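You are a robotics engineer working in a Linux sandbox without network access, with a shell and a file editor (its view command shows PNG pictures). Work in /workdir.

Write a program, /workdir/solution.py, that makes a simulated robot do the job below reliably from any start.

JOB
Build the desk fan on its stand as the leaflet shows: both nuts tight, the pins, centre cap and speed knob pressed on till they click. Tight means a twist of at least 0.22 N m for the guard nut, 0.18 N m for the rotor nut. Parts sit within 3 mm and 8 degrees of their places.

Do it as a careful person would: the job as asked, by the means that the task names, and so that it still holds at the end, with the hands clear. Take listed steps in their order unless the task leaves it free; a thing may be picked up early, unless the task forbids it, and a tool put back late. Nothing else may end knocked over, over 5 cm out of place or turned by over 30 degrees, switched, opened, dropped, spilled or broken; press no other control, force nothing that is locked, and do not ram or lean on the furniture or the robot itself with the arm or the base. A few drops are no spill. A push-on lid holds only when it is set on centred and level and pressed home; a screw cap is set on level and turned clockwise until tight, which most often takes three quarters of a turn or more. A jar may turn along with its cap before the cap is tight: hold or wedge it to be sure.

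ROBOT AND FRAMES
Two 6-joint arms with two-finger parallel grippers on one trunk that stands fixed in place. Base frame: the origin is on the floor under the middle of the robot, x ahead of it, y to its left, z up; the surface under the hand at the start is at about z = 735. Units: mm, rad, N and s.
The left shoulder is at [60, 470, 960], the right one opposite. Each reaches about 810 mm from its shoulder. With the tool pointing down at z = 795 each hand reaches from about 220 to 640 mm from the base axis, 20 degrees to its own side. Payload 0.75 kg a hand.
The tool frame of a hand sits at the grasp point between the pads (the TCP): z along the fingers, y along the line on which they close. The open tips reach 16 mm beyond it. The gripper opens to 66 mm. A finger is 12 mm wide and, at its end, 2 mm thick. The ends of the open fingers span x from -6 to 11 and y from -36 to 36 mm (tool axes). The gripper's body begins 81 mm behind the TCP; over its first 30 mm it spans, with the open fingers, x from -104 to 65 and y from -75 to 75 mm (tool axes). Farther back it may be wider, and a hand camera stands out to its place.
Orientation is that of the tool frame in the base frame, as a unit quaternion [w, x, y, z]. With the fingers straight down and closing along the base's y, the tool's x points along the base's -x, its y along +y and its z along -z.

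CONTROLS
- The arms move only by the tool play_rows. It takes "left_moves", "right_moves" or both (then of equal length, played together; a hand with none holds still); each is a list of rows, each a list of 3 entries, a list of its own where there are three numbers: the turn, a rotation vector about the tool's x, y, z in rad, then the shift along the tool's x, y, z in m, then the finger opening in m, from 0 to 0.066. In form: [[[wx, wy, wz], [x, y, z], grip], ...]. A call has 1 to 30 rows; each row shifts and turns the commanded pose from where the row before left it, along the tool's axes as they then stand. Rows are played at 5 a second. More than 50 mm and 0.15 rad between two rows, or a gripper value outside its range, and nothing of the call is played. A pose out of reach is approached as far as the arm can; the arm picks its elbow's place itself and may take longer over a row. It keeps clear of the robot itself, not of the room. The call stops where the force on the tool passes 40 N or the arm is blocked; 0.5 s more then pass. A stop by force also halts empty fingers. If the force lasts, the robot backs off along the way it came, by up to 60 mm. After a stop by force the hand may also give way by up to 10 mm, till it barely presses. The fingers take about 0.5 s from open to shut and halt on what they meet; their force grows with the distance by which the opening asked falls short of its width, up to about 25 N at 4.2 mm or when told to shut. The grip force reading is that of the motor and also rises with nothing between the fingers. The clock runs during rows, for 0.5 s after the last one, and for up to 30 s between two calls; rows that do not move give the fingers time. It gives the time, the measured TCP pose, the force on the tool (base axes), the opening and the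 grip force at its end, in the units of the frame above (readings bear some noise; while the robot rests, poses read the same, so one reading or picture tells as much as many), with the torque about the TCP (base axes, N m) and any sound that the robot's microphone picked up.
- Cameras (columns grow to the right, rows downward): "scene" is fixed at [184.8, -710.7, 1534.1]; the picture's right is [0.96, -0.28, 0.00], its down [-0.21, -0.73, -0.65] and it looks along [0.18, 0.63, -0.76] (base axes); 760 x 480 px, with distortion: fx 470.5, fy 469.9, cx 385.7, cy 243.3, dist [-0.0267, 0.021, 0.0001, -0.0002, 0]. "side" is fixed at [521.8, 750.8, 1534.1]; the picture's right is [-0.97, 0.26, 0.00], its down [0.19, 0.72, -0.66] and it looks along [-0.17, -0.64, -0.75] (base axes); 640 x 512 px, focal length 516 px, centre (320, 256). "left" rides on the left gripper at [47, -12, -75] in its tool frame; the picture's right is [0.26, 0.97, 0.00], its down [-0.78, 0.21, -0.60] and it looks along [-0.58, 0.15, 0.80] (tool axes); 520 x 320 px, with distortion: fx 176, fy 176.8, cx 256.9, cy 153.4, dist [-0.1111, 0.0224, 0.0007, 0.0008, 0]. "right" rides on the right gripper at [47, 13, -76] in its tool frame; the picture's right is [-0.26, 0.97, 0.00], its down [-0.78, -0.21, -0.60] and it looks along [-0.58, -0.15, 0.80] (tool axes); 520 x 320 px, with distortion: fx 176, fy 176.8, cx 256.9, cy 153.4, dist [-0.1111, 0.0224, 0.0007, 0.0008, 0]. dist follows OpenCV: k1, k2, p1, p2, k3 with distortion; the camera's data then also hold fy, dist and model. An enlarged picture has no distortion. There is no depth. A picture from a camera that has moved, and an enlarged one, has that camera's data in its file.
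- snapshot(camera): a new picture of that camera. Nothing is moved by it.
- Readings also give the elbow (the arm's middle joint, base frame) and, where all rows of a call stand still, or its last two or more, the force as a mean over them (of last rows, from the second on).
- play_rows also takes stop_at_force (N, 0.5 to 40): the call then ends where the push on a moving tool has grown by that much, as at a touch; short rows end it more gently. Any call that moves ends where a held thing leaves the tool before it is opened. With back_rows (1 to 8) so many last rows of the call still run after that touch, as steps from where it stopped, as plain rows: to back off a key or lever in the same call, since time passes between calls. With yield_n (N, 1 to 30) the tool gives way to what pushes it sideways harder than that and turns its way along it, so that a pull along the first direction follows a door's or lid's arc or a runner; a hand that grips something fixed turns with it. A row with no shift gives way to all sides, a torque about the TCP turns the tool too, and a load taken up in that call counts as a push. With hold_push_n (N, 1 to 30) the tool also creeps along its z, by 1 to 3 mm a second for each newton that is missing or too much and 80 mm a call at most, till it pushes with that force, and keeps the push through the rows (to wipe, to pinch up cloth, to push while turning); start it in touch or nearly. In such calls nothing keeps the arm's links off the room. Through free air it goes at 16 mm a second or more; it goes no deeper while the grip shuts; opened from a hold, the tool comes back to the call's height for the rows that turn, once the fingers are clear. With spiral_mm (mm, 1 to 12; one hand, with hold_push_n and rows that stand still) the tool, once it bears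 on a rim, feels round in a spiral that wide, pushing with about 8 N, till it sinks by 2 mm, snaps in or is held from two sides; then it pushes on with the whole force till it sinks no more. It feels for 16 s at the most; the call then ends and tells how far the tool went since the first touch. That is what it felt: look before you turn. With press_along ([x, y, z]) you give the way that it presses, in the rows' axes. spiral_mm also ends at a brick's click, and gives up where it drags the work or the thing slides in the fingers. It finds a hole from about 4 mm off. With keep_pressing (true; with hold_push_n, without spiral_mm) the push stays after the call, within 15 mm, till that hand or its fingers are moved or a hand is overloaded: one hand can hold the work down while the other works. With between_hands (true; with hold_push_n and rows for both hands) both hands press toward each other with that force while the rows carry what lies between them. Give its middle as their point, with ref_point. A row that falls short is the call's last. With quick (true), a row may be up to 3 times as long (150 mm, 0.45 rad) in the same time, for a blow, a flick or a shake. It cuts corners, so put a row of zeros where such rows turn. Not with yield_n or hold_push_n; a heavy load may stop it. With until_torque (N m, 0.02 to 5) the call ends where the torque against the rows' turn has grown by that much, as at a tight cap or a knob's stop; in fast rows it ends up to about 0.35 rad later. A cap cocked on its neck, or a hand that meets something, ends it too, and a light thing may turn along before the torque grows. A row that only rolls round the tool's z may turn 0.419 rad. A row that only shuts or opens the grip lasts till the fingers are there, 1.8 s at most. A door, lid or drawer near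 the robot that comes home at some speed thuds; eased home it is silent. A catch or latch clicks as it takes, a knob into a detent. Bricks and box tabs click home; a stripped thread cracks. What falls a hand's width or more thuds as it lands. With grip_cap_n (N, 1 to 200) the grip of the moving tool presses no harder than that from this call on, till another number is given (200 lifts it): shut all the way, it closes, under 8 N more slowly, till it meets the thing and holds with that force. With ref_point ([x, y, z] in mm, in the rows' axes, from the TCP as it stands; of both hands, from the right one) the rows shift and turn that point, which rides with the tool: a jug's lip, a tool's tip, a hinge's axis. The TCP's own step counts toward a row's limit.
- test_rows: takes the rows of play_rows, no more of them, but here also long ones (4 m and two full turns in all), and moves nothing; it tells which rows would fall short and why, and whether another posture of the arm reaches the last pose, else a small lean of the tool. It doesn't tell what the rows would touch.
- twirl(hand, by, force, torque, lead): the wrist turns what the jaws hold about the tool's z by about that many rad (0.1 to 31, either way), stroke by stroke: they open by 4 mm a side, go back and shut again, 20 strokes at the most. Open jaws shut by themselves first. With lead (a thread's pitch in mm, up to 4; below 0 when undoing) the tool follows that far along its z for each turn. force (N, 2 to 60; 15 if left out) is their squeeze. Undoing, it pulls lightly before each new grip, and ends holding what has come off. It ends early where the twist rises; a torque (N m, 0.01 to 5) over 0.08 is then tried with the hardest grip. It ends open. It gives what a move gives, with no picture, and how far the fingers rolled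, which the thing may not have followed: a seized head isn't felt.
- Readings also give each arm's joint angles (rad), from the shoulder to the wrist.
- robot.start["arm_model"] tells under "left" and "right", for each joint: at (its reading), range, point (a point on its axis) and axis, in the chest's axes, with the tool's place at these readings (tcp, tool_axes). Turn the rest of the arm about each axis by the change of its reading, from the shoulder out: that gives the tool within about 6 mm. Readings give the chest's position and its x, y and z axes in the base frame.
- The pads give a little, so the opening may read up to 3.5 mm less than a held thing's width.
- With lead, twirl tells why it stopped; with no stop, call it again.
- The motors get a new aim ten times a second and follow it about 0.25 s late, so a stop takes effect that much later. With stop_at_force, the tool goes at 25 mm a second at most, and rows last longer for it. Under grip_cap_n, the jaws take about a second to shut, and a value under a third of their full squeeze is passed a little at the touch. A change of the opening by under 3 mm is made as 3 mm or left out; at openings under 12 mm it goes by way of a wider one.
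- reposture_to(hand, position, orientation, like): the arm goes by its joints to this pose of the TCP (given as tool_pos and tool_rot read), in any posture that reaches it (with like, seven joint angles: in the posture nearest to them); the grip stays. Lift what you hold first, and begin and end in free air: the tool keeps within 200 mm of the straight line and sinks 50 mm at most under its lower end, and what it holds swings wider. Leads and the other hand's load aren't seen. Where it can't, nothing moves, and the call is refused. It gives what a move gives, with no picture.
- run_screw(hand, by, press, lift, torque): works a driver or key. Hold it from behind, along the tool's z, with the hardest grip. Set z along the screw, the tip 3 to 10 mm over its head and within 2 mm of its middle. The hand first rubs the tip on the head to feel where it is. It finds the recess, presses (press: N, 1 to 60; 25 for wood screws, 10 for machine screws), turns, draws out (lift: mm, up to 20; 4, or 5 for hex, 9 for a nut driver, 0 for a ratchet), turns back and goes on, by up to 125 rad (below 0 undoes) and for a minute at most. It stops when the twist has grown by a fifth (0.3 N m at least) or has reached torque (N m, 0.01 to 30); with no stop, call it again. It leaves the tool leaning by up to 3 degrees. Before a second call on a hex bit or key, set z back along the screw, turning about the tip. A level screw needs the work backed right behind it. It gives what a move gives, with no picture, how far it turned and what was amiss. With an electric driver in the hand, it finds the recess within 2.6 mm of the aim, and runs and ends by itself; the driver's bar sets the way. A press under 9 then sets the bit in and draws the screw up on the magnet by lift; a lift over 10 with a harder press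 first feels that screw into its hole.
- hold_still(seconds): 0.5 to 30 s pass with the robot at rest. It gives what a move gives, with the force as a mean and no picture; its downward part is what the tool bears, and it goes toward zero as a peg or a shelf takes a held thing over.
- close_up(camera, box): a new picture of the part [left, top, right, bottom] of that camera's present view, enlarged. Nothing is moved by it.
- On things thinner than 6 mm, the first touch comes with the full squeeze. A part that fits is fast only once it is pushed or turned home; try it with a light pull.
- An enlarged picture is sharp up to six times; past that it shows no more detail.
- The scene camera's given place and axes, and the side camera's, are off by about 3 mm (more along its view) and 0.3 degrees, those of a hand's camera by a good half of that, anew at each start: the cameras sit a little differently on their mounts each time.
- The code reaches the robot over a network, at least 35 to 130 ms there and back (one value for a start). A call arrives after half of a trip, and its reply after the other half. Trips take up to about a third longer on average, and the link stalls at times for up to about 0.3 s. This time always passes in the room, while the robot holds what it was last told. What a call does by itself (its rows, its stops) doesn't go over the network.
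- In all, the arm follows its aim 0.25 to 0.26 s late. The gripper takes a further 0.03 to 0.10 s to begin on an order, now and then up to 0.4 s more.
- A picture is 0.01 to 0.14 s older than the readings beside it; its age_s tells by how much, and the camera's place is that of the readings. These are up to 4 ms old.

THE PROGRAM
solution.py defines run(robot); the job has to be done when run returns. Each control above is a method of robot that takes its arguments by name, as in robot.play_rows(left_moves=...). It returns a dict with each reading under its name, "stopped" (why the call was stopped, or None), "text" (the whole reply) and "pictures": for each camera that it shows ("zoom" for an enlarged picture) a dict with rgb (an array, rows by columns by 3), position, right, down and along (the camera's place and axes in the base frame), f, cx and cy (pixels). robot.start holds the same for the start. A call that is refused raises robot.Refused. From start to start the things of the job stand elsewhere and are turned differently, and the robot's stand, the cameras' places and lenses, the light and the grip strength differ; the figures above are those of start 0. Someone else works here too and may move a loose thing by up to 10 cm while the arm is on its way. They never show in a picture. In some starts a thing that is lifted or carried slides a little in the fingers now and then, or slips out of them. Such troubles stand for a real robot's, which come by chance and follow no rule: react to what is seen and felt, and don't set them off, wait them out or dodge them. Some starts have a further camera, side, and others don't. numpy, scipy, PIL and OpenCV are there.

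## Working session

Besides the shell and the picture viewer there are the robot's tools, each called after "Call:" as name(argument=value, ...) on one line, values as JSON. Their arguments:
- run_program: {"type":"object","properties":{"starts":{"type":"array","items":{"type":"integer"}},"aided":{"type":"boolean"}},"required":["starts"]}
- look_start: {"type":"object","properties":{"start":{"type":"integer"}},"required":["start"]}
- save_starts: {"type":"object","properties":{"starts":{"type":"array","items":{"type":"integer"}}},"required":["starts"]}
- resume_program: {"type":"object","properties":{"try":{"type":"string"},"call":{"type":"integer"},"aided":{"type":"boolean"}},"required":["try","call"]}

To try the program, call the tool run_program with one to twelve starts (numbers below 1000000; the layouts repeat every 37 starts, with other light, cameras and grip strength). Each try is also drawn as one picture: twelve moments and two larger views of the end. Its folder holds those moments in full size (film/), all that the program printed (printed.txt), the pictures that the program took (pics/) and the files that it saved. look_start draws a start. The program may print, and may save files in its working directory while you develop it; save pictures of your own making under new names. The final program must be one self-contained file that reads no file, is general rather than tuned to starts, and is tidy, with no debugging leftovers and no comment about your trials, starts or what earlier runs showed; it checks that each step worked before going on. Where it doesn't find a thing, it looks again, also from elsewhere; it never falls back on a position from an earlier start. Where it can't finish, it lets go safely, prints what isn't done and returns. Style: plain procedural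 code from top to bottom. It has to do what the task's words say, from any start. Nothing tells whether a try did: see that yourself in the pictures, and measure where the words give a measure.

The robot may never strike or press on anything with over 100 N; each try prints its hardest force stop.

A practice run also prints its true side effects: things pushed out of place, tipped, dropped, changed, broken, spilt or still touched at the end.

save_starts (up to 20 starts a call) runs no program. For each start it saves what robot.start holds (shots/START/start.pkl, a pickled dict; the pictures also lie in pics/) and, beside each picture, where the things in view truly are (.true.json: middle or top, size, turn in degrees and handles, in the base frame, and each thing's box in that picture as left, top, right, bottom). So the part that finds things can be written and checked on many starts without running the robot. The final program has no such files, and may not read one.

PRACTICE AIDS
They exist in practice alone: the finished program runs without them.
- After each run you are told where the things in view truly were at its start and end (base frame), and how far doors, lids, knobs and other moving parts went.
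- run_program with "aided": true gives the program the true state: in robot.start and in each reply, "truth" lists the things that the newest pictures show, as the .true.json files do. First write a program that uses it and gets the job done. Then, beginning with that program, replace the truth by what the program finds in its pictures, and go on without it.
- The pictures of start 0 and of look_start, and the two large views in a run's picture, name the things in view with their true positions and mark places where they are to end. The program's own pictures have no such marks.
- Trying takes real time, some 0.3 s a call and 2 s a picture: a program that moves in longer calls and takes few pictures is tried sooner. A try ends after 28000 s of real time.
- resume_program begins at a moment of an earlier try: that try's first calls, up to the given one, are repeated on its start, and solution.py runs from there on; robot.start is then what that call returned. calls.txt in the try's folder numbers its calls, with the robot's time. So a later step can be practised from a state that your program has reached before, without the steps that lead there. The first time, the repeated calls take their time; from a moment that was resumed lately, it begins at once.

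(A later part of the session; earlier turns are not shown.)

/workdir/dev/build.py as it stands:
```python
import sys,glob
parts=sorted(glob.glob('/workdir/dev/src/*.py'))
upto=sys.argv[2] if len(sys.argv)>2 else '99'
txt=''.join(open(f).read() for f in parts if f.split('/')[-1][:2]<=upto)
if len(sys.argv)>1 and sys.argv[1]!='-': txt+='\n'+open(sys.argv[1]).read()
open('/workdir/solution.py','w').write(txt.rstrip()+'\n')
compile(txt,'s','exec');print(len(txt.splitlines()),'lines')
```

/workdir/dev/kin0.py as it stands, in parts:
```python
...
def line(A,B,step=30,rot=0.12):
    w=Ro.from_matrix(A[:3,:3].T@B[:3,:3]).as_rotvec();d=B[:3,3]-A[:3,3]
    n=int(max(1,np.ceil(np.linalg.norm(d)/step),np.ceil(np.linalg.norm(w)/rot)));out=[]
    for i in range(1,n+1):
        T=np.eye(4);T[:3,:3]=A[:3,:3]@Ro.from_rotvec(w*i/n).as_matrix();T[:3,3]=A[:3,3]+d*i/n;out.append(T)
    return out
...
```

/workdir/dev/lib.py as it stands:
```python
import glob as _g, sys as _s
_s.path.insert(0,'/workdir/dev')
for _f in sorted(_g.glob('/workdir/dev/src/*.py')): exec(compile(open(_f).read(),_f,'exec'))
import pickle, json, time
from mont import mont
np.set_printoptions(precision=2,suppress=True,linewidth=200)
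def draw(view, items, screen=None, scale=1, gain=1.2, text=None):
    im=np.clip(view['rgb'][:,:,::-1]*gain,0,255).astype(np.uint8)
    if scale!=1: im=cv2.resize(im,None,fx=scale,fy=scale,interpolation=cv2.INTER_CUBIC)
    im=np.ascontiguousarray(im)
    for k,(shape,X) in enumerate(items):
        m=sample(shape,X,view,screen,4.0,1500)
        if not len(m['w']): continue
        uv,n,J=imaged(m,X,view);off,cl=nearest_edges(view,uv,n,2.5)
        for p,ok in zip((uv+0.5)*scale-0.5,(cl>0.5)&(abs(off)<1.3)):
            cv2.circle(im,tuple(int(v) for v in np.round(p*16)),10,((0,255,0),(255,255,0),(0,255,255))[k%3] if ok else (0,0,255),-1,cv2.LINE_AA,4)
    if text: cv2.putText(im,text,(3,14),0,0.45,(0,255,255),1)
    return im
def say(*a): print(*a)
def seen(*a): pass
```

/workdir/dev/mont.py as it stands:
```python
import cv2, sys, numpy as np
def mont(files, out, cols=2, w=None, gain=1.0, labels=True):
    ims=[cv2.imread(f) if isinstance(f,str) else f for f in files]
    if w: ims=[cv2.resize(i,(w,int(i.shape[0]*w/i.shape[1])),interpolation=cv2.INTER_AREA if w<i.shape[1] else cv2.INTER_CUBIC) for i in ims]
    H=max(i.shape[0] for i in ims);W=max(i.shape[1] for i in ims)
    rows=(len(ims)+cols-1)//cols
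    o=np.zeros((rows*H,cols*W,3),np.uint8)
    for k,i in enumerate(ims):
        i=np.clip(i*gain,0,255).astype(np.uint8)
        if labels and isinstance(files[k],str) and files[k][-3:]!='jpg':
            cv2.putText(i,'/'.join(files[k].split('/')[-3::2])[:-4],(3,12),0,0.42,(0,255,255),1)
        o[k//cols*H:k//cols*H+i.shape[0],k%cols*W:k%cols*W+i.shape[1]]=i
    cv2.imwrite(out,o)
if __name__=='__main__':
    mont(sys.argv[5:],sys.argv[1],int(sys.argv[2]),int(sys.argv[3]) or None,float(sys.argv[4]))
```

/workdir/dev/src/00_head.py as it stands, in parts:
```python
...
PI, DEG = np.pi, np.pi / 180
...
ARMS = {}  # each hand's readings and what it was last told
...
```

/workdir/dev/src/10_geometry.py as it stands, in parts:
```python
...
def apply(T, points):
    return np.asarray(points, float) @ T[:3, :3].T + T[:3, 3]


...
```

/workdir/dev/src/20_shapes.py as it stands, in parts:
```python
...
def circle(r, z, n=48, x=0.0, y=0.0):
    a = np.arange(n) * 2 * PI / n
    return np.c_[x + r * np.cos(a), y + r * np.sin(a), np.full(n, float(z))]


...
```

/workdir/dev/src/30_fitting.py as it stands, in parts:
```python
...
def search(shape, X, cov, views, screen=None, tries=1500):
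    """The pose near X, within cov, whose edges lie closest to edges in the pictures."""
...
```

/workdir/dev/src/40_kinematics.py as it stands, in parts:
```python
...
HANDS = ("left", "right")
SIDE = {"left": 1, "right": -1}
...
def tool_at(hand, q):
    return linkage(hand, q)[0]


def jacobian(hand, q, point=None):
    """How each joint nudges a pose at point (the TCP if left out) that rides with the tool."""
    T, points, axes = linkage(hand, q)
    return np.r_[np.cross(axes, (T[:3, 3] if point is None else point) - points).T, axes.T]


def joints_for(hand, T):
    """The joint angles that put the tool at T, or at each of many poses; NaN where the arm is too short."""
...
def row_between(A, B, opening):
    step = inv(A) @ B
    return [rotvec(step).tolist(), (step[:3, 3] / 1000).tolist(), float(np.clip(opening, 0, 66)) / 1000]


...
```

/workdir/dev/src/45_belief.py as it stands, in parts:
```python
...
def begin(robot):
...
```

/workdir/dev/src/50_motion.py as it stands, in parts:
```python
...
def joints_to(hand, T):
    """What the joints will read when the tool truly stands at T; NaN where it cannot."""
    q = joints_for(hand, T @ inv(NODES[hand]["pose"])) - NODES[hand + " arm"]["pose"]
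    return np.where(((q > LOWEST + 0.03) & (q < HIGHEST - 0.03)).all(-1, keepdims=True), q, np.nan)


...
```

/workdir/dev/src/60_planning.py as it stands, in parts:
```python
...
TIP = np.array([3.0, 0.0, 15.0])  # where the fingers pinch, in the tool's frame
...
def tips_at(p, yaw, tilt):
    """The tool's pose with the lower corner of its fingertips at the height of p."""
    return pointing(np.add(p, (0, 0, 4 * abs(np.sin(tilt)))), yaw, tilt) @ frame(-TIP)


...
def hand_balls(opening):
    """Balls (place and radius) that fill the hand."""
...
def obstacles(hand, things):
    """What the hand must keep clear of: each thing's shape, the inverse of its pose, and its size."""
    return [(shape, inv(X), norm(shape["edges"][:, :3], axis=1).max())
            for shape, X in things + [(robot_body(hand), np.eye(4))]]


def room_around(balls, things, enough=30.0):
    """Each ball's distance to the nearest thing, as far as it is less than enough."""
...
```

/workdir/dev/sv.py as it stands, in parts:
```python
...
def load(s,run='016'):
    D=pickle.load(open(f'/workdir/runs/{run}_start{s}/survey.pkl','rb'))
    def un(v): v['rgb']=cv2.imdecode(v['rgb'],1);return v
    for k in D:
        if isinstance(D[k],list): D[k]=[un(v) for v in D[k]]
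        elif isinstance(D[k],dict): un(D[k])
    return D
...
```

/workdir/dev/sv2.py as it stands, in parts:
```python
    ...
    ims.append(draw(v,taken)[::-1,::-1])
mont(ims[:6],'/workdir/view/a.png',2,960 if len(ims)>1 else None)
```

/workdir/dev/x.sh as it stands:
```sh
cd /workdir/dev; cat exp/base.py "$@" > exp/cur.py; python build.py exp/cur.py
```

```bash
cd /workdir; export OMP_NUM_THREADS=1; dev/G 0 push 20; cat > /tmp/t.py <<'E'
import sys,os;sys.path.insert(0,'/workdir/dev')
from lib import *
D=pickle.load(open(os.popen('/workdir/dev/L 0').read().strip()+'/k.pkl','rb'))
for h in HANDS:
  for tag in ('free','touch','still'):
    d=[x for x in D if x['h']==h and x['tag']==tag]
    tau=np.array([-jacobian(h,x['q']).T@(x['W']*[.001,.001,.001,1,1,1]) for x in d]);e=np.array([x['aim']-x['q'] for x in d])
    dt,de=np.diff(tau,axis=0),np.diff(e,axis=0)
    if tag=='still': print(h,'noise',tau.std(0));continue
    k=(dt*de).sum(0)/(de*de).sum(0);print(h,tag,'k',k,'res mrad',((dt-k*de)/k).std(0)*1000,'\n   tau range',tau.min(0),tau.max(0),'\n   offset',(e-tau/k).mean(0)*1000,(e-tau/k).std(0)*1000)
E
python /tmp/t.py
```

```text
  72.1 c67 push tip [ 310.9 -103.8  737.5] w 0.0 F [-2.5 -4.1 15.3] pre [-1.9 -1.8 12.3]
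  73.2 c68 after tip [ 310.9 -103.8  737.5] w 0.0 F [-3.4 -4.5 15.7] pre [-1.9 -1.8 12.3]
  74.4 c69 after tip [ 310.9 -103.8  737.5] w 0.0 F [-2.9 -4.3 15.6] pre [-1.9 -1.8 12.3]
  78.8 c72 push tip [ 311.6 -100.9  737.5] w 0.0 F [-4.6 -7.   9.9] pre [-1.5 -3.6 13.3]
  79.9 c73 after tip [ 311.6 -100.9  737.5] w 0.0 F [-4.7 -7.3  8.5] pre [-1.5 -3.6 13.3]
  81.1 c74 after tip [ 311.6 -100.9  737.5] w 0.0 F [-3.9 -6.4  9.3] pre [-1.5 -3.6 13.3]
  85.4 c77 push tip [ 308.8 -106.7  737.5] w 0.0 F [-2.8 -4.8 18.9] pre [-1.6 -3.   3.2]
  86.6 c78 after tip [ 308.8 -106.7  737.5] w 0.0 F [-2.4 -3.5 18. ] pre [-1.6 -3.   3.2]
  87.7 c79 after tip [ 308.8 -106.7  737.5] w 0.0 F [-2.9 -4.5 18.3] pre [-1.6 -3.   3.2]
 131.4 c117   < play_rows stopped in row 11 (left hand): the force on the tool passed its limit at 47 N (the readings are from after the stop); the commanded pose is now the measured one []
 135.2 c121   < play_rows stopped in row 2 (left hand): the force on the tool passed its limit at 40 N (the readings are from after the stop); the commanded pose is now the measured one []
 163.9 c149 push tip [401.1 369.6 735.9] w 0.0 F [-0.5  0.6  6.4] pre [-3.8  0.3 13.3]
 165.0 c150 after tip [401.1 369.6 735.9] w 0.0 F [-1.1  0.6  7.9] pre [-3.8  0.3 13.3]
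 166.2 c151 after tip [401.1 369.6 735.9] w 0.0 F [-1.   1.1  8.4] pre [-3.8  0.3 13.3]
 170.5 c154 push tip [394.1 371.  735.6] w 0.0 F [-6.4  3.5 16.9] pre [0.8 0.2 6.9]
 171.6 c155 after tip [394.1 371.  735.6] w 0.0 F [-6.8  2.  16.5] pre [0.8 0.2 6.9]
 172.8 c156 after tip [394.1 371.1 735.5] w 0.0 F [-7.4  3.1 17.4] pre [0.8 0.1 7. ]
 176.2 c159   < play_rows stopped in row 6 (left hand): the force on the tool passed its limit at 41 N (the readings are from after the stop); the commanded pose is now the measured one []
 176.2 c159 push tip [397.6 370.  735.7] w 0.0 F [-0.2 -1.5  5. ] pre [-3.3  1.3  5.5]
 177.3 c160 after tip [397.5 370.  735.8] w 0.2 F [ 0.2 -0.2  4.3] pre [-3.2  1.3  5.4]
left free k [ 16.16  42.55 200.42  15.69  72.38   3.94] res mrad [17.87 10.52  4.15  6.49  6.5  11.67] 
   tau range [-0.35 -0.88 -2.44 -0.21 -1.4  -0.09] [0.51 1.05 1.53 0.14 0.37 0.07] 
   offset [-6.24 -1.36 -2.88  1.93 17.07 -5.23] [12.44  9.96  3.54  4.88  4.65  7.94]
left touch k [ 65.02 176.82 283.29  16.53  98.74   5.58] res mrad [ 3.87 12.5   4.01 14.12 16.78 22.81] 
   tau range [-1.67 -2.18 -5.41 -0.77 -4.94 -0.16] [0.35 6.93 6.24 0.13 1.99 0.15] 
   offset [-1.18 -6.57  1.48  6.87 -1.17 -0.98] [ 2.91  8.09  2.98 10.6  10.15 12.92]
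left noise [0.11 0.18 0.23 0.02 0.1  0.02]
right free k [ -6.58 114.79  64.83  -6.25  26.87   3.57] res mrad [52.5   4.46 13.41 27.45 12.13 20.09] 
   tau range [-0.46 -2.2  -1.91 -0.16 -1.1  -0.08] [0.41 1.24 1.55 0.25 1.19 0.09] 
   offset [ 0.81 -9.72  3.68  7.93  2.7  -4.17] [36.43  4.13 12.17 18.7  20.91 14.14]
right touch k [ 54.85  79.42 222.83  23.3   82.2    4.06] res mrad [ 8.29 16.16  6.41  6.96 14.71 24.49] 
   tau range [-0.56 -1.8  -2.4  -0.31 -1.68 -0.1 ] [0.6  3.18 2.9  0.25 1.97 0.09] 
   offset [-0.94 -1.87 -1.31 -3.67  1.69 -0.26] [ 5.24 10.72  4.57  4.51  9.65 16.09]
right noise [0.25 0.09 0.08 0.1  0.05 0.02]
```

```bash
cd /workdir; export OMP_NUM_THREADS=1; cat > /tmp/t.py <<'E'
import sys,os;sys.path.insert(0,'/workdir/dev')
from lib import *
D=pickle.load(open(os.popen('/workdir/dev/L 0').read().strip()+'/k.pkl','rb'))
im=np.full((440,1320,3),255,np.uint8)
for r,h in enumerate(HANDS):
    d=[x for x in D if x['h']==h and x['tag'] in('free','touch','first','still')]
    tau=np.array([-jacobian(h,x['q']).T@(x['W']*[.001,.001,.001,1,1,1]) for x in d]);e=np.array([x['aim']-x['q'] for x in d])
    for j in range(6):
        sx,sy=abs(e[:,j]).max(),abs(tau[:,j]).max();o=np.array([110+220*j,110+220*r])
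        cv2.line(im,tuple(o-(100,0)),tuple(o+(100,0)),(200,200,200));cv2.line(im,tuple(o-(0,100)),tuple(o+(0,100)),(200,200,200))
        cv2.putText(im,'%.0f mrad %.2f Nm'%(sx*1000,sy),tuple(o+(-100,-95)),0,0.4,(0,0,0))
        for k,x in enumerate(d): cv2.circle(im,tuple(np.int32(o+(100*e[k,j]/sx,-100*tau[k,j]/sy))),2,(255,0,0) if x['tag'] in('free','still') else (0,0,255),-1)
cv2.imwrite('view/a.png',im)
E
python /tmp/t.py
```

```text
(no output)
```

View /workdir/view/a.png

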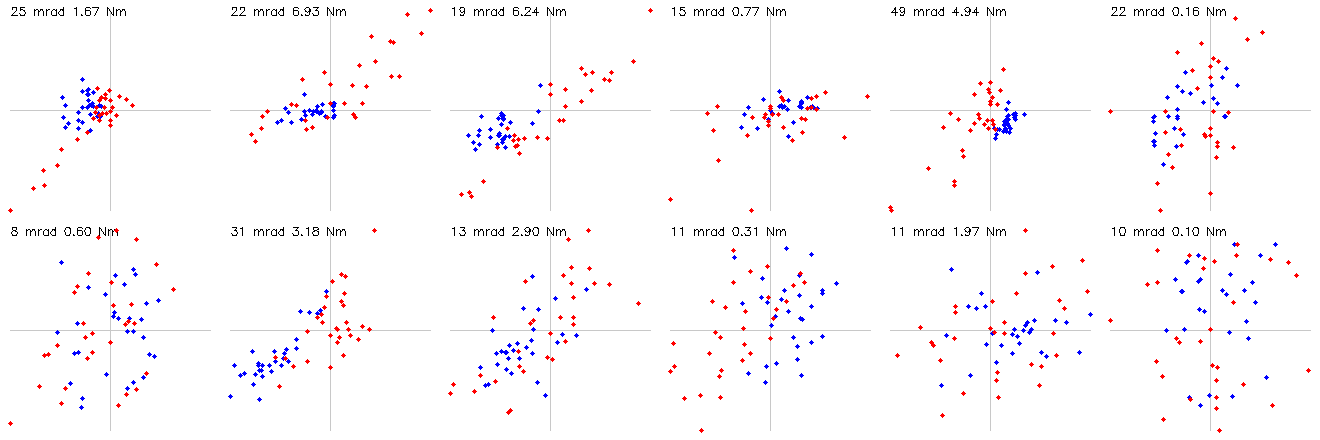

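```bash
cd /workdir; export RUN=020; d=runs/020_start9; sed -n '/===== knob/,/===== room/p' $d/log.txt | grep -e "  < " -e see | cut -c1-330 | sed 's/stopped in row.*now the measured one//' | tail -14; W=190 dev/G 7 "===== rear" 22 | cut -c1-190; W=250 dev/G 0 "===== rear" 14 | grep -A1 -B3 "40 N"; grep -h "heard" runs/020_start*/log.txt | grep -o "^ *[0-9.]* c[0-9]*\|heard[^']*" | paste - - | tr '\n' ';'
```

```text
 154.9 c149   see 052 side stand m0.77 n447 s1  [-0.4  0.6 -0.3] [ 0.  -0.1 -0. ]
 154.9 c150   see 053 side knob m0.95 n21 s1 BAD [-0.7  0.4 -0.7] [ 0.1 -0.1 -0.5]
 154.9 c151   see 054 left stand m0.90 n240 s2  [0.6 0.4 0.3] [ 0.1 -0.3 -0.1]
 154.9 c152   see 055 left knob m1.00 n104 s0  [ 0.1 -0.1 -0.2] [ 0.  -0.  -2.2]
 157.5 c154   see 056 left knob m0.90 n99 s0  [ 0.1 -0.1 -0.1] [ 0.   0.  -1.2]
 157.5 c155   see 057 left stand m0.95 n165 s1  [-0.1  0.2 -0.1] [ 0.  -0.1  0.5]
 171.6 c166   < play_rows  ['the left tool went since the first touch: [4.1, -7.5, -12.9]', 'stopped in row 5 (left hand): it sank and bears again, or is held from two sides; the commanded pose is now the m
 176.7 c169   < play_rows None ["left hand out of reach, approached as far as the arm can: row 1 (row 1: the arm can't take that pose from this posture; short by 0.0 mm and 0.052 rad)"]
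 177.9 c171   see 061 scene stand m0.58 n153 s21  [  0.8 -11.8   6.9] [ 0.  -0.1  0.7]
 177.9 c172   see 062 scene knob m0.39 n42 s24 BAD [-3.2  2.4 14.3] [-1.  -0.1  0.2]
 177.9 c173   see 063 side stand m0.34 n497 s3 BAD [ 0.3 -0.3 -0.4] [ 0.1 -0.  -0.1]
 177.9 c174   see 064 side knob m0.32 n49 s4 BAD [-2.7 -0.9  4.7] [-0.1 -0.9  0.1]
 177.9 c175   see 065 left stand m0.58 n104 s2  [0.6 0.5 0.8] [-0.1 -0.   0.1]
 177.9 c176   see 066 left knob m0.53 n74 s2 BAD [ 0.6  1.6 -2.4] [ 1.9  0.5 -3.3]
 171.0 c176 ===== rear guard
 171.0 c176 PLAN rear guard left cost 0.50 True [360. -84. 829.] tilt [15. 15.]
 189.5 c187 grip rear guard 3.6 [-0.49  1.24 -1.06]
 204.5 c206 lined up False rear guard rel [ -0.89  -1.18 100.41] [ 0.1  0.2 -0.3]
 206.3 c207 pushed tip [376.8   3.3 866.1] w 3.6 F [-1.9  4.3  5. ] pre [-0.9  2.4 -9. ]
 206.3 c207 rear guard rel [ 1.84 -0.45 94.66] [-0.3 -0.1 -0.1]
 207.3 c208 down tip [376.9   3.4 865.9] w 3.6 F [-1.7  3.6  4.1] pre [-3.1  1.1 -8.2]
 207.3 c208 rear guard rel [ 2.1  -0.34 94.49] [-0.3 -0.1  0.1]
 211.5 c217 DONE rear guard rel [ 0.62 -0.72 94.67] [ 0.  -0.  -0.2]
 211.5 c220 ===== guard nut
 211.5 c220 PLAN guard nut right cost 6.33 False [ 499. -264.  735.] tilt [47. 47.]
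 223.9 c222   < play_rows None ["right hand out of reach, approached as far as the arm can: row 15 (row 15: the arm would meet the robot's body; short by 12.0 mm and 0.052 rad)", 'stops so f
 223.9 c223 TROUBLE the guard nut is not where it was
 236.4 c246 GONE []
 236.4 c246 MISSING []
 236.4 c246 PLAN guard nut right cost 6.26 False [ 550. -264.  735.] tilt [47. 47.]
 247.0 c247   < play_rows None ["right hand out of reach, approached as far as the arm can: row 15 (row 15: the arm would meet the robot's body; short by 13.0 mm and 0.052 rad)", 'stops so f
 247.0 c248 TROUBLE the guard nut is not where it was
 258.9 c271 GONE []
 258.9 c271 MISSING []
 258.9 c271 PLAN guard nut right cost 6.22 False [ 550. -264.  735.] tilt [47. 47.]
 269.3 c272   < play_rows None ["right hand out of reach, approached as far as the arm can: row 15 (row 15: the arm would meet the robot's body; short by 11.0 mm and 0.035 rad)", 'stops so f
 171.3 c175	heard: snap; 139.1 c145	heard: snap;
```

```bash
cd /workdir; grep -H "heard" runs/020_start*/log.txt | cut -c1-60; cat dev/exp/e7.py; ls runs/015_start13; cut -c1-420 runs/015_start13/log.txt | sort -k5 | awk 'NR%60==1' | head -5
```

```text
runs/020_start0/log.txt: 171.3 c175   < play_rows stopped in
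runs/020_start7/log.txt: 139.1 c145   < play_rows stopped in
def main(robot):
    begin(robot)
    h='left'
    T0=tool_at(h,ARMS[h]['q'])
    first=True
    for az in (0,0.6):
      for z in (5,60,150):
        for yaw in (0,45,90,135,170):
            out=[]
            for tilt in (-30,-15,0,15,30,45):
                Rs=np.arange(400,95,-15)
                poses=[T0]+[tips_at(SHOULDER[h]*[1,1,0]+(R*np.cos(az),R*np.sin(az),735+z),az+yaw*DEG,tilt*DEG) for R in Rs]
                r=robot.test_rows(left_moves=[row_between(A,B,40) for A,B in zip(poses,poses[1:])])
                if first: print(r.keys(),r['text'][:900]);first=False
                print(az,z,yaw,tilt,repr(r['text']),file=DEV.log)
      break
calls.txt
film
film.png
log.txt
pics
printed.txt
solution.py
state.pkl
0 60 0 45 "left hand would fall short: row 1, 2, 3, 4, 5, 6, 7, 8, 9, 10, 11, 12, 13, 14, 15, 16, 17, 18, 19, 20, 21 (row 1: the arm can't take that pose from this posture; short by 64.0 mm and 0.157 rad; no clear posture reaches the last pose from here)"
0 150 45 0 "left hand would fall short: row 19, 20, 21 (row 19: the arm would meet the robot's body; short by 4.0 mm and 0.0 rad; no clear posture reaches the last pose from here)"
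```

```bash
cd /workdir/dev; cat > exp/e12.py <<'E'
import re
def main(robot):
    begin(robot);rnd=np.random.default_rng(2);D=[]
    while len(D)<700:
        h=HANDS[len(D)%2];T0=tool_at(h,ARMS[h]['q'])
        end=np.array([rnd.uniform(100,200),rnd.uniform(-120,640)*SIDE[h],735+rnd.choice([4,4,4,15,35,60,130,160])])
        a=rnd.uniform(-0.7,0.7);pts=[end+(d*np.cos(a),d*np.sin(a),0) for d in np.arange(280,-1,-10)]
        yaw=rnd.uniform(-PI,PI);tilt=rnd.choice([-45,-36,-28,-15,0,0,15,28,38,47])
        P=np.array([tips_at(p,yaw,tilt*DEG) for p in pts]);q=joints_to(h,P);ok=~np.isnan(q).any(1)
        if ok.sum()<12: continue
        k=np.argmax(ok);n=len(list(itertools.takewhile(bool,ok[k:])));P=P[k:k+n]
        if n<12 or abs(np.diff(q[k:k+n],axis=0)).max()>0.5: continue
        poses=[T0,tool_at(h,(ARMS[h]['q']+q[k])/2),*P[:28]]
        t=robot.test_rows(**{h+'_moves':[row_between(A,B,40) for A,B in zip(poses,poses[1:])]})['text']
        D.append((h,np.array(poses[1:]),t))
    pickle.dump(D,open('k.pkl','wb'))
E
./x.sh exp/e12.py
```

```text
1852 lines
```

Call:
run_program(starts=[7], aided=true)

```text
start 7: the program ran to its end; ended at 57 s after 700 calls; force stops 0; side effects: none; picture: runs/022_start7/film.png
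truly, at the start (base frame, mm): fan stand middle [574.0, -161.0, 818.0], turned -77.0 degrees; rear guard middle [656.0, 176.0, 757.0], turned 112.0 degrees; brass spacer middle [336.0, -68.0, 740.0], turned 141.0 degrees; rotor hub middle [625.0, -18.0, 744.0], turned 131.0 degrees; fan blade middle [383.0, -149.0, 748.0], turned 56.0 degrees; fan blade middle [456.0, -314.0, 748.0], turned -164.0 degrees; fan blade middle [300.0, -440.0, 748.0], turned 68.0 degrees; fan blade middle [430.0, -425.0, 748.0], turned -85.0 degrees; hub cover middle [342.0, 98.0, 742.0], turned -51.0 degrees; front guard middle [586.0, -459.0, 768.0], turned 2.0 degrees; guard nut middle [260.0, -6.0, 741.0], turned 62.0 degrees; rotor nut middle [516.0, 18.0, 745.0], turned -13.0 degrees; guard pin middle [355.0, -255.0, 742.0], turned -176.0 degrees; guard pin middle [452.0, -486.0, 742.0], turned 11.0 degrees; guard pin middle [374.0, -468.0, 742.0], turned 39.0 degrees; guard pin middle [348.0, -505.0, 742.0], turned 176.0 degrees
truly, at the end (base frame, mm): fan stand middle [574.0, -161.0, 818.0], turned -77.0 degrees; rear guard middle [656.0, 176.0, 757.0], turned 112.0 degrees; brass spacer middle [336.0, -68.0, 740.0], turned 141.0 degrees; rotor hub middle [625.0, -18.0, 744.0], turned 131.0 degrees; fan blade middle [383.0, -149.0, 748.0], turned 56.0 degrees; fan blade middle [456.0, -314.0, 748.0], turned -164.0 degrees; fan blade middle [300.0, -440.0, 748.0], turned 68.0 degrees; fan blade middle [430.0, -425.0, 748.0], turned -85.0 degrees; hub cover middle [342.0, 98.0, 742.0], turned -51.0 degrees; front guard middle [586.0, -459.0, 768.0], turned 2.0 degrees; guard nut middle [260.0, -6.0, 741.0], turned 62.0 degrees; rotor nut middle [516.0, 18.0, 745.0], turned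 -13.0 degrees; guard pin middle [355.0, -255.0, 742.0], turned -176.0 degrees; guard pin middle [452.0, -486.0, 742.0], turned 11.0 degrees; guard pin middle [374.0, -468.0, 742.0], turned 39.0 degrees; guard pin middle [348.0, -505.0, 742.0], turned 176.0 degrees
```

```bash
cd /workdir; export OMP_NUM_THREADS=1; cat > dev/body.py <<'E'
import sys,os,re;sys.path.insert(0,'/workdir/dev')
from lib import *
from collections import Counter
D=pickle.load(open('/workdir/runs/022_start7/k.pkl','rb'))
OK,BAD,c=[],[],Counter()
for h,P,t in D:
    m=re.search(r"\(row (\d+): ([^;]*);",t)
    if not m: c['ok']+=1;OK+=[(h,T) for T in P[1:]];continue
    k=int(m[1])-1;c[m[2],k>1]+=1
    if k>1:
        OK+=[(h,T) for T in P[1:k]]
        if 'body' in m[2]: BAD.append((h,P[k]))
if __name__=='__main__':
    print(c)
    im=np.full((500,1300,3),255,np.uint8)
    for lst,col in ((OK[::6],(0,200,0)),(BAD,(0,0,255))):
      for h,T in lst:
        b=hand_balls(40);p=apply(T,b[:,:3]);k=np.argmin(p[:,0]-b[:,3]+1.0*np.maximum(p[:,2]-b[:,3]-760,0))
        cv2.circle(im,(int(650+apply(T,TIP)[1]),int(apply(T,TIP)[0])),2,col,-1)
    cv2.imwrite('view/a.png',im)
    for lst in (OK,BAD):
        r=[]
        for h,T in lst:
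            b=hand_balls(40);b[:,:3]=apply(T,b[:,:3]);r.append(room_around(b,obstacles(h,[]),200).min())
        print(np.percentile(r,[0,1,5,25,50,75,90,95,99,100]).round())
E
python dev/body.py
```

```text
Counter({("the arm would meet the robot's body", True): 506, 'ok': 152, ('the arm would meet the other arm', False): 31, ('the arm would meet the other arm', True): 7, ("the arm would meet the robot's body", False): 4})
[-40.   2.  25.  84. 131. 177. 200. 200. 200. 200.]
[-25. -19.  -8.   8.  53. 112. 148. 167. 179. 195.]
```

View /workdir/view/a.png

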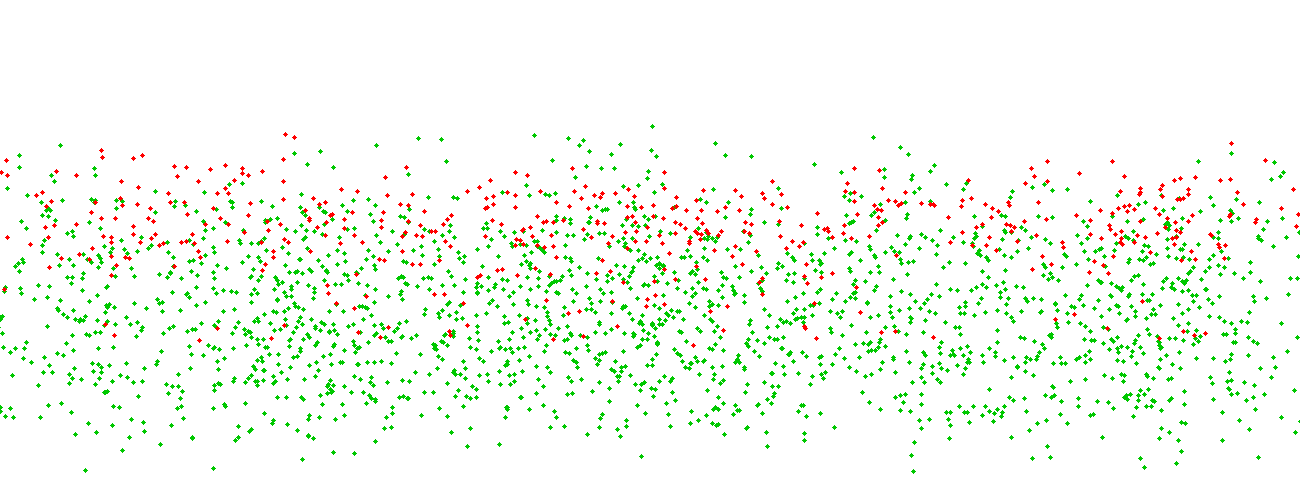

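```bash
cd /workdir; export OMP_NUM_THREADS=1; cat > /tmp/t.py <<'E'
import sys;sys.path.insert(0,'/workdir/dev')
from body import *
def room(h,T):
    b=hand_balls(40);b[:,:3]=apply(T,b[:,:3]);return room_around(b,obstacles(h,[]),200).min()
B=[(h,T) for h,T in BAD if room(h,T)>45]
im=np.full((420,1300,3),255,np.uint8)
for k,(pt,nm) in enumerate((((0,0,0),'tcp'),((0,0,-110),'body'),((0,0,-200),'wrist'))):
    for lst,col in ((OK[::4],(0,200,0)),(B,(0,0,255))):
        for h,T in lst:
            p=apply(T,pt);cv2.circle(im,(int(p[0]+k*430),int(400-(p[2]-720))),1+(col[2]>0),col,-1)
    for x in range(100,400,50): cv2.putText(im,str(x),(x+k*430-10,415),0,0.4,0)
    for z in range(750,1100,50): cv2.putText(im,str(z),(k*430+5,400-z+720),0,0.4,0)
cv2.imwrite('view/a.png',im)
E
python /tmp/t.py
```

```text
(no output)
```

View /workdir/view/a.png

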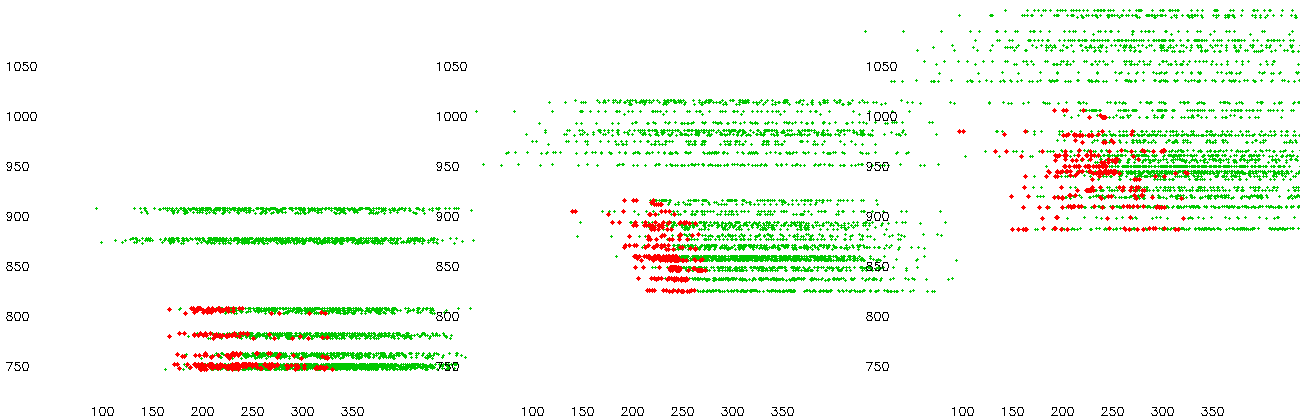

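```bash
cd /workdir; export OMP_NUM_THREADS=1; cat > /tmp/t.py <<'E'
import sys;sys.path.insert(0,'/workdir/dev')
from body import *
from scipy.optimize import differential_evolution
OK=[x for x in OK if min(apply(x[1],(0,0,0))[0],apply(x[1],(0,0,-150))[0])<330][::2]
def pts(L):
    b=hand_balls(40);T=np.array([t for h,t in L]);M=np.array([[1,SIDE[h],1] for h,t in L])
    return (np.einsum('nij,kj->nki',T[:,:3,:3],b[:,:3])+T[:,None,:3,3])*M[:,None],b[:,3]
(Po,r),(Pb,_)=pts(OK),pts(BAD);print(Po.shape,Pb.shape)
def d(P,x0,z0,R1,z1,R2,k):
    a=np.maximum(P[...,0]-x0,P[...,2]-z0);a=np.maximum(a,(P[...,0]-x0+P[...,2]-z0+k)/1.414)
    rad=np.hypot(P[...,0]-60,P[...,1]-470);c=np.minimum(np.maximum(rad-R1,P[...,2]-z1),np.maximum(rad-R2,P[...,2]-1010))
    return (np.minimum(a,c)-r).min(1)
def f(p): return (np.maximum(d(Pb,*p)+4,0)**1.5).sum()*1.0+(np.maximum(-d(Po,*p),0)).sum()*0.5
res=differential_evolution(f,[(150,230),(800,900),(90,150),(850,980),(50,110),(0,60)],maxiter=25,popsize=6,seed=0,polish=False);print(res.x,res.fun)
print(np.percentile(d(Pb,*res.x),[0,5,25,50,75,90,95,99,100]).round(),np.percentile(d(Po,*res.x),[0,1,2,5,10,20]).round())
db=d(Pb,*res.x)
for k in np.argsort(-db)[:12]: h,T=BAD[k];print(h,db[k].round(),T[:3,3].round(),T[:3,2].round(2),T[:3,0].round(2),joints_for(h,T).round(2))
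E
python /tmp/t.py
```

```text
(4194, 62, 3) (506, 62, 3)
[187.39 836.2  114.49 912.14  52.21   8.91] 1771.3909963101778
[-53. -31. -17. -11.  -6.  -2.  -2.   1.   4.] [-50. -17. -12.  -4.   2.  13.]
right 4.0 [ 187. -540.  876.] [-0.3   0.64 -0.71] [-0.3   0.64  0.71] [-0.81  0.09  2.38  0.22  1.43  0.2 ]
left 4.0 [244. 569. 786.] [ 0.14 -0.22 -0.97] [-0.51  0.82 -0.26] [-0.74  0.1   2.62  0.52  0.54 -2.22]
left 3.0 [238. 180. 765.] [ 0. -0. -1.] [-0.35  0.94 -0.  ] [ 1.02  0.4   2.15  0.    0.6  -0.19]
right 3.0 [ 200. -488.  879.] [-0.33  0.34 -0.88] [-0.62  0.63  0.47] [-0.39 -0.17  2.52  0.2   1.25  0.3 ]
right 2.0 [ 235. -495.  755.] [-0.13  0.22 -0.97] [ 0.5  -0.83 -0.26] [-0.33  0.24  2.62  0.35  0.51 -2.77]
left 1.0 [321. 540. 808.] [ 0.51 -0.29 -0.81] [ 0.7  -0.4   0.59] [-0.68  0.13  2.65  1.42  0.59  0.64]
right 1.0 [ 194. -595.  876.] [-0.1  -0.7  -0.71] [-0.1  -0.7   0.71] [ 0.1  -0.25  2.79 -0.91  1.06 -0.68]
right 1.0 [ 224. -593.  810.] [-0.  0. -1.] [ 0.22 -0.98 -0.  ] [-0.64 -0.05  2.63  0.    0.57 -2.43]
left 1.0 [239. 555. 754.] [-0.11  0.23 -0.97] [-0.41  0.88  0.26] [-0.19  0.24  2.65 -0.69  0.4  -0.67]
right 0.0 [ 177. -584.  878.] [-0.3  -0.51 -0.81] [-0.41 -0.7   0.59] [-0.07 -0.26  2.69 -0.62  1.12 -0.71]
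left 0.0 [223. 123. 810.] [-0.03  0.26 -0.97] [-0.13  0.96  0.26] [ 1.17  0.51  1.74 -0.08  1.14 -0.23]
right 0.0 [ 234. -238.  809.] [ 0.13 -0.45 -0.88] [ 0.24 -0.85  0.47] [ 1.14  0.37  2.08 -0.35  1.1  -0.48]
```

```bash
cd /workdir
grep "photo\|see" runs/020_start0/log.txt | sed -n '/front guard/,$p' | awk '$1>860 && $1<868' | cut -c1-120; python - <<'E'
import re,collections,numpy as np
for s in (0,7):
    D=collections.defaultdict(list)
    for l in open(f'/workdir/runs/020_start{s}/log.txt'):
        m=re.search(r'^ *([\d.]+) c\d+ +see \d+ (\w+) ([a-z ]+?)( \d)? m([\d.]+) n(\d+) s(\d+)',l)
        if m and (s or float(m[1])<360 or m[3] not in('stand',)): D[m[3],'hand' if m[2] in('left','right') else 'fix'].append((float(m[5]),int(m[6]),int(m[7])))
    if s==0:
      for k,v in sorted(D.items()): v=np.array(v);print(k,len(v),'m',np.percentile(v[:,0],[0,10,50,90]).round(2),'n',np.percentile(v[:,1],[10,50]).round(),'s',np.percentile(v[:,2],[90,100]).round())
E
```

```text
 867.6 c1027   see 580 scene stand m0.36 n262 s12 BAD [ 1.  -3.2 -1.4] [ 0.1 -0.1 -0.3]
 867.6 c1028   see 581 scene front guard m0.87 n620 s0  [ 0.6 -0.5 -0.8] [-0.6 -0.3 -0. ]
 867.6 c1029   see 582 side stand m0.22 n237 s8 BAD [ 0.8 -4.8 -2.1] [ 0.   0.  -0.2]
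 867.6 c1030   see 583 side front guard m0.86 n652 s0  [0.2 0.6 0.5] [-0.  0. -0.]
 867.6 c1031   see 584 right stand m0.32 n92 s0 BAD [ 0.3  0.3 -0.2] [ 0.   0.  -0.1]
 867.6 c1032   see 585 right front guard m0.82 n621 s1  [-0.  -0.5 -0.4] [-0.   0.  -0.1]
 867.6 c1033   photo 586 scene done
 867.6 c1034   photo 587 side done
 867.6 c1035   photo 588 right done
('blade', 'fix') 25 m [0.   0.08 0.88 0.94] n [127. 184.] s [ 6. 15.]
('blade', 'hand') 34 m [0.08 0.79 0.87 0.92] n [145. 268.] s [3. 3.]
('cap', 'fix') 6 m [1. 1. 1. 1.] n [68. 68.] s [0. 0.]
('cover', 'fix') 6 m [0.84 0.89 0.97 0.99] n [100. 125.] s [1. 1.]
('cover', 'hand') 8 m [0.89 0.9  0.94 0.95] n [210. 254.] s [0. 1.]
('front guard', 'fix') 8 m [0.86 0.87 0.87 0.88] n [620. 652.] s [ 6. 17.]
('front guard', 'hand') 13 m [0.   0.54 0.82 0.87] n [ 98. 624.] s [2. 4.]
('guard nut', 'fix') 21 m [0.85 0.9  0.93 0.95] n [129. 159.] s [2. 3.]
('guard nut', 'hand') 20 m [0.74 0.75 0.82 0.93] n [242. 305.] s [ 4. 19.]
('hub', 'fix') 13 m [0.   0.92 0.95 0.97] n [150. 287.] s [14. 20.]
('hub', 'hand') 16 m [0.87 0.9  0.94 0.96] n [216. 539.] s [14. 45.]
('knob', 'fix') 5 m [0.   0.09 0.92 1.  ] n [ 5. 26.] s [1. 1.]
('knob', 'hand') 7 m [0.71 0.79 0.96 1.  ] n [76. 99.] s [ 7. 17.]
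('left', 'hand') 1 m [1. 1. 1. 1.] n [118. 118.] s [1. 1.]
('pin', 'fix') 24 m [0.81 0.82 0.85 0.88] n [54. 63.] s [1. 4.]
('pin', 'hand') 11 m [0.78 0.8  0.87 0.92] n [105. 130.] s [3. 5.]
('rear guard', 'fix') 77 m [0.53 0.89 0.93 0.94] n [703. 734.] s [ 1. 14.]
('rear guard', 'hand') 61 m [0.   0.84 0.88 0.93] n [429. 644.] s [ 4. 58.]
('right', 'hand') 1 m [0.97 0.97 0.97 0.97] n [118. 118.] s [1. 1.]
('rotor nut', 'fix') 22 m [0.8  0.84 0.88 0.98] n [48. 71.] s [2. 3.]
('rotor nut', 'hand') 15 m [0.79 0.81 0.86 0.91] n [111. 148.] s [ 4. 21.]
('spacer', 'fix') 5 m [0.93 0.94 0.96 0.99] n [30. 34.] s [0. 0.]
('spacer', 'hand') 8 m [0.71 0.72 0.85 0.91] n [184. 228.] s [4. 9.]
('stand', 'fix') 26 m [0.37 0.39 0.87 0.9 ] n [406. 493.] s [ 4. 29.]
('stand', 'hand') 25 m [0.46 0.72 0.8  0.87] n [159. 326.] s [ 3. 14.]
```

```bash
cd /workdir; wc -l dev/src/*.py dev/exp/e10.py dev/exp/base.py
```

```text
   23 dev/src/00_head.py
   87 dev/src/10_geometry.py
  113 dev/src/20_shapes.py
  126 dev/src/25_parts.py
  176 dev/src/30_fitting.py
   88 dev/src/40_kinematics.py
  111 dev/src/45_belief.py
  115 dev/src/50_motion.py
  104 dev/src/55_looking.py
  117 dev/src/57_survey.py
  260 dev/src/60_planning.py
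  118 dev/src/65_finding.py
   73 dev/src/70_handling.py
  137 dev/src/75_site.py
   73 dev/src/80_mounting.py
   49 dev/src/90_job.py
   67 dev/exp/e10.py
   65 dev/exp/base.py
 1902 total
```

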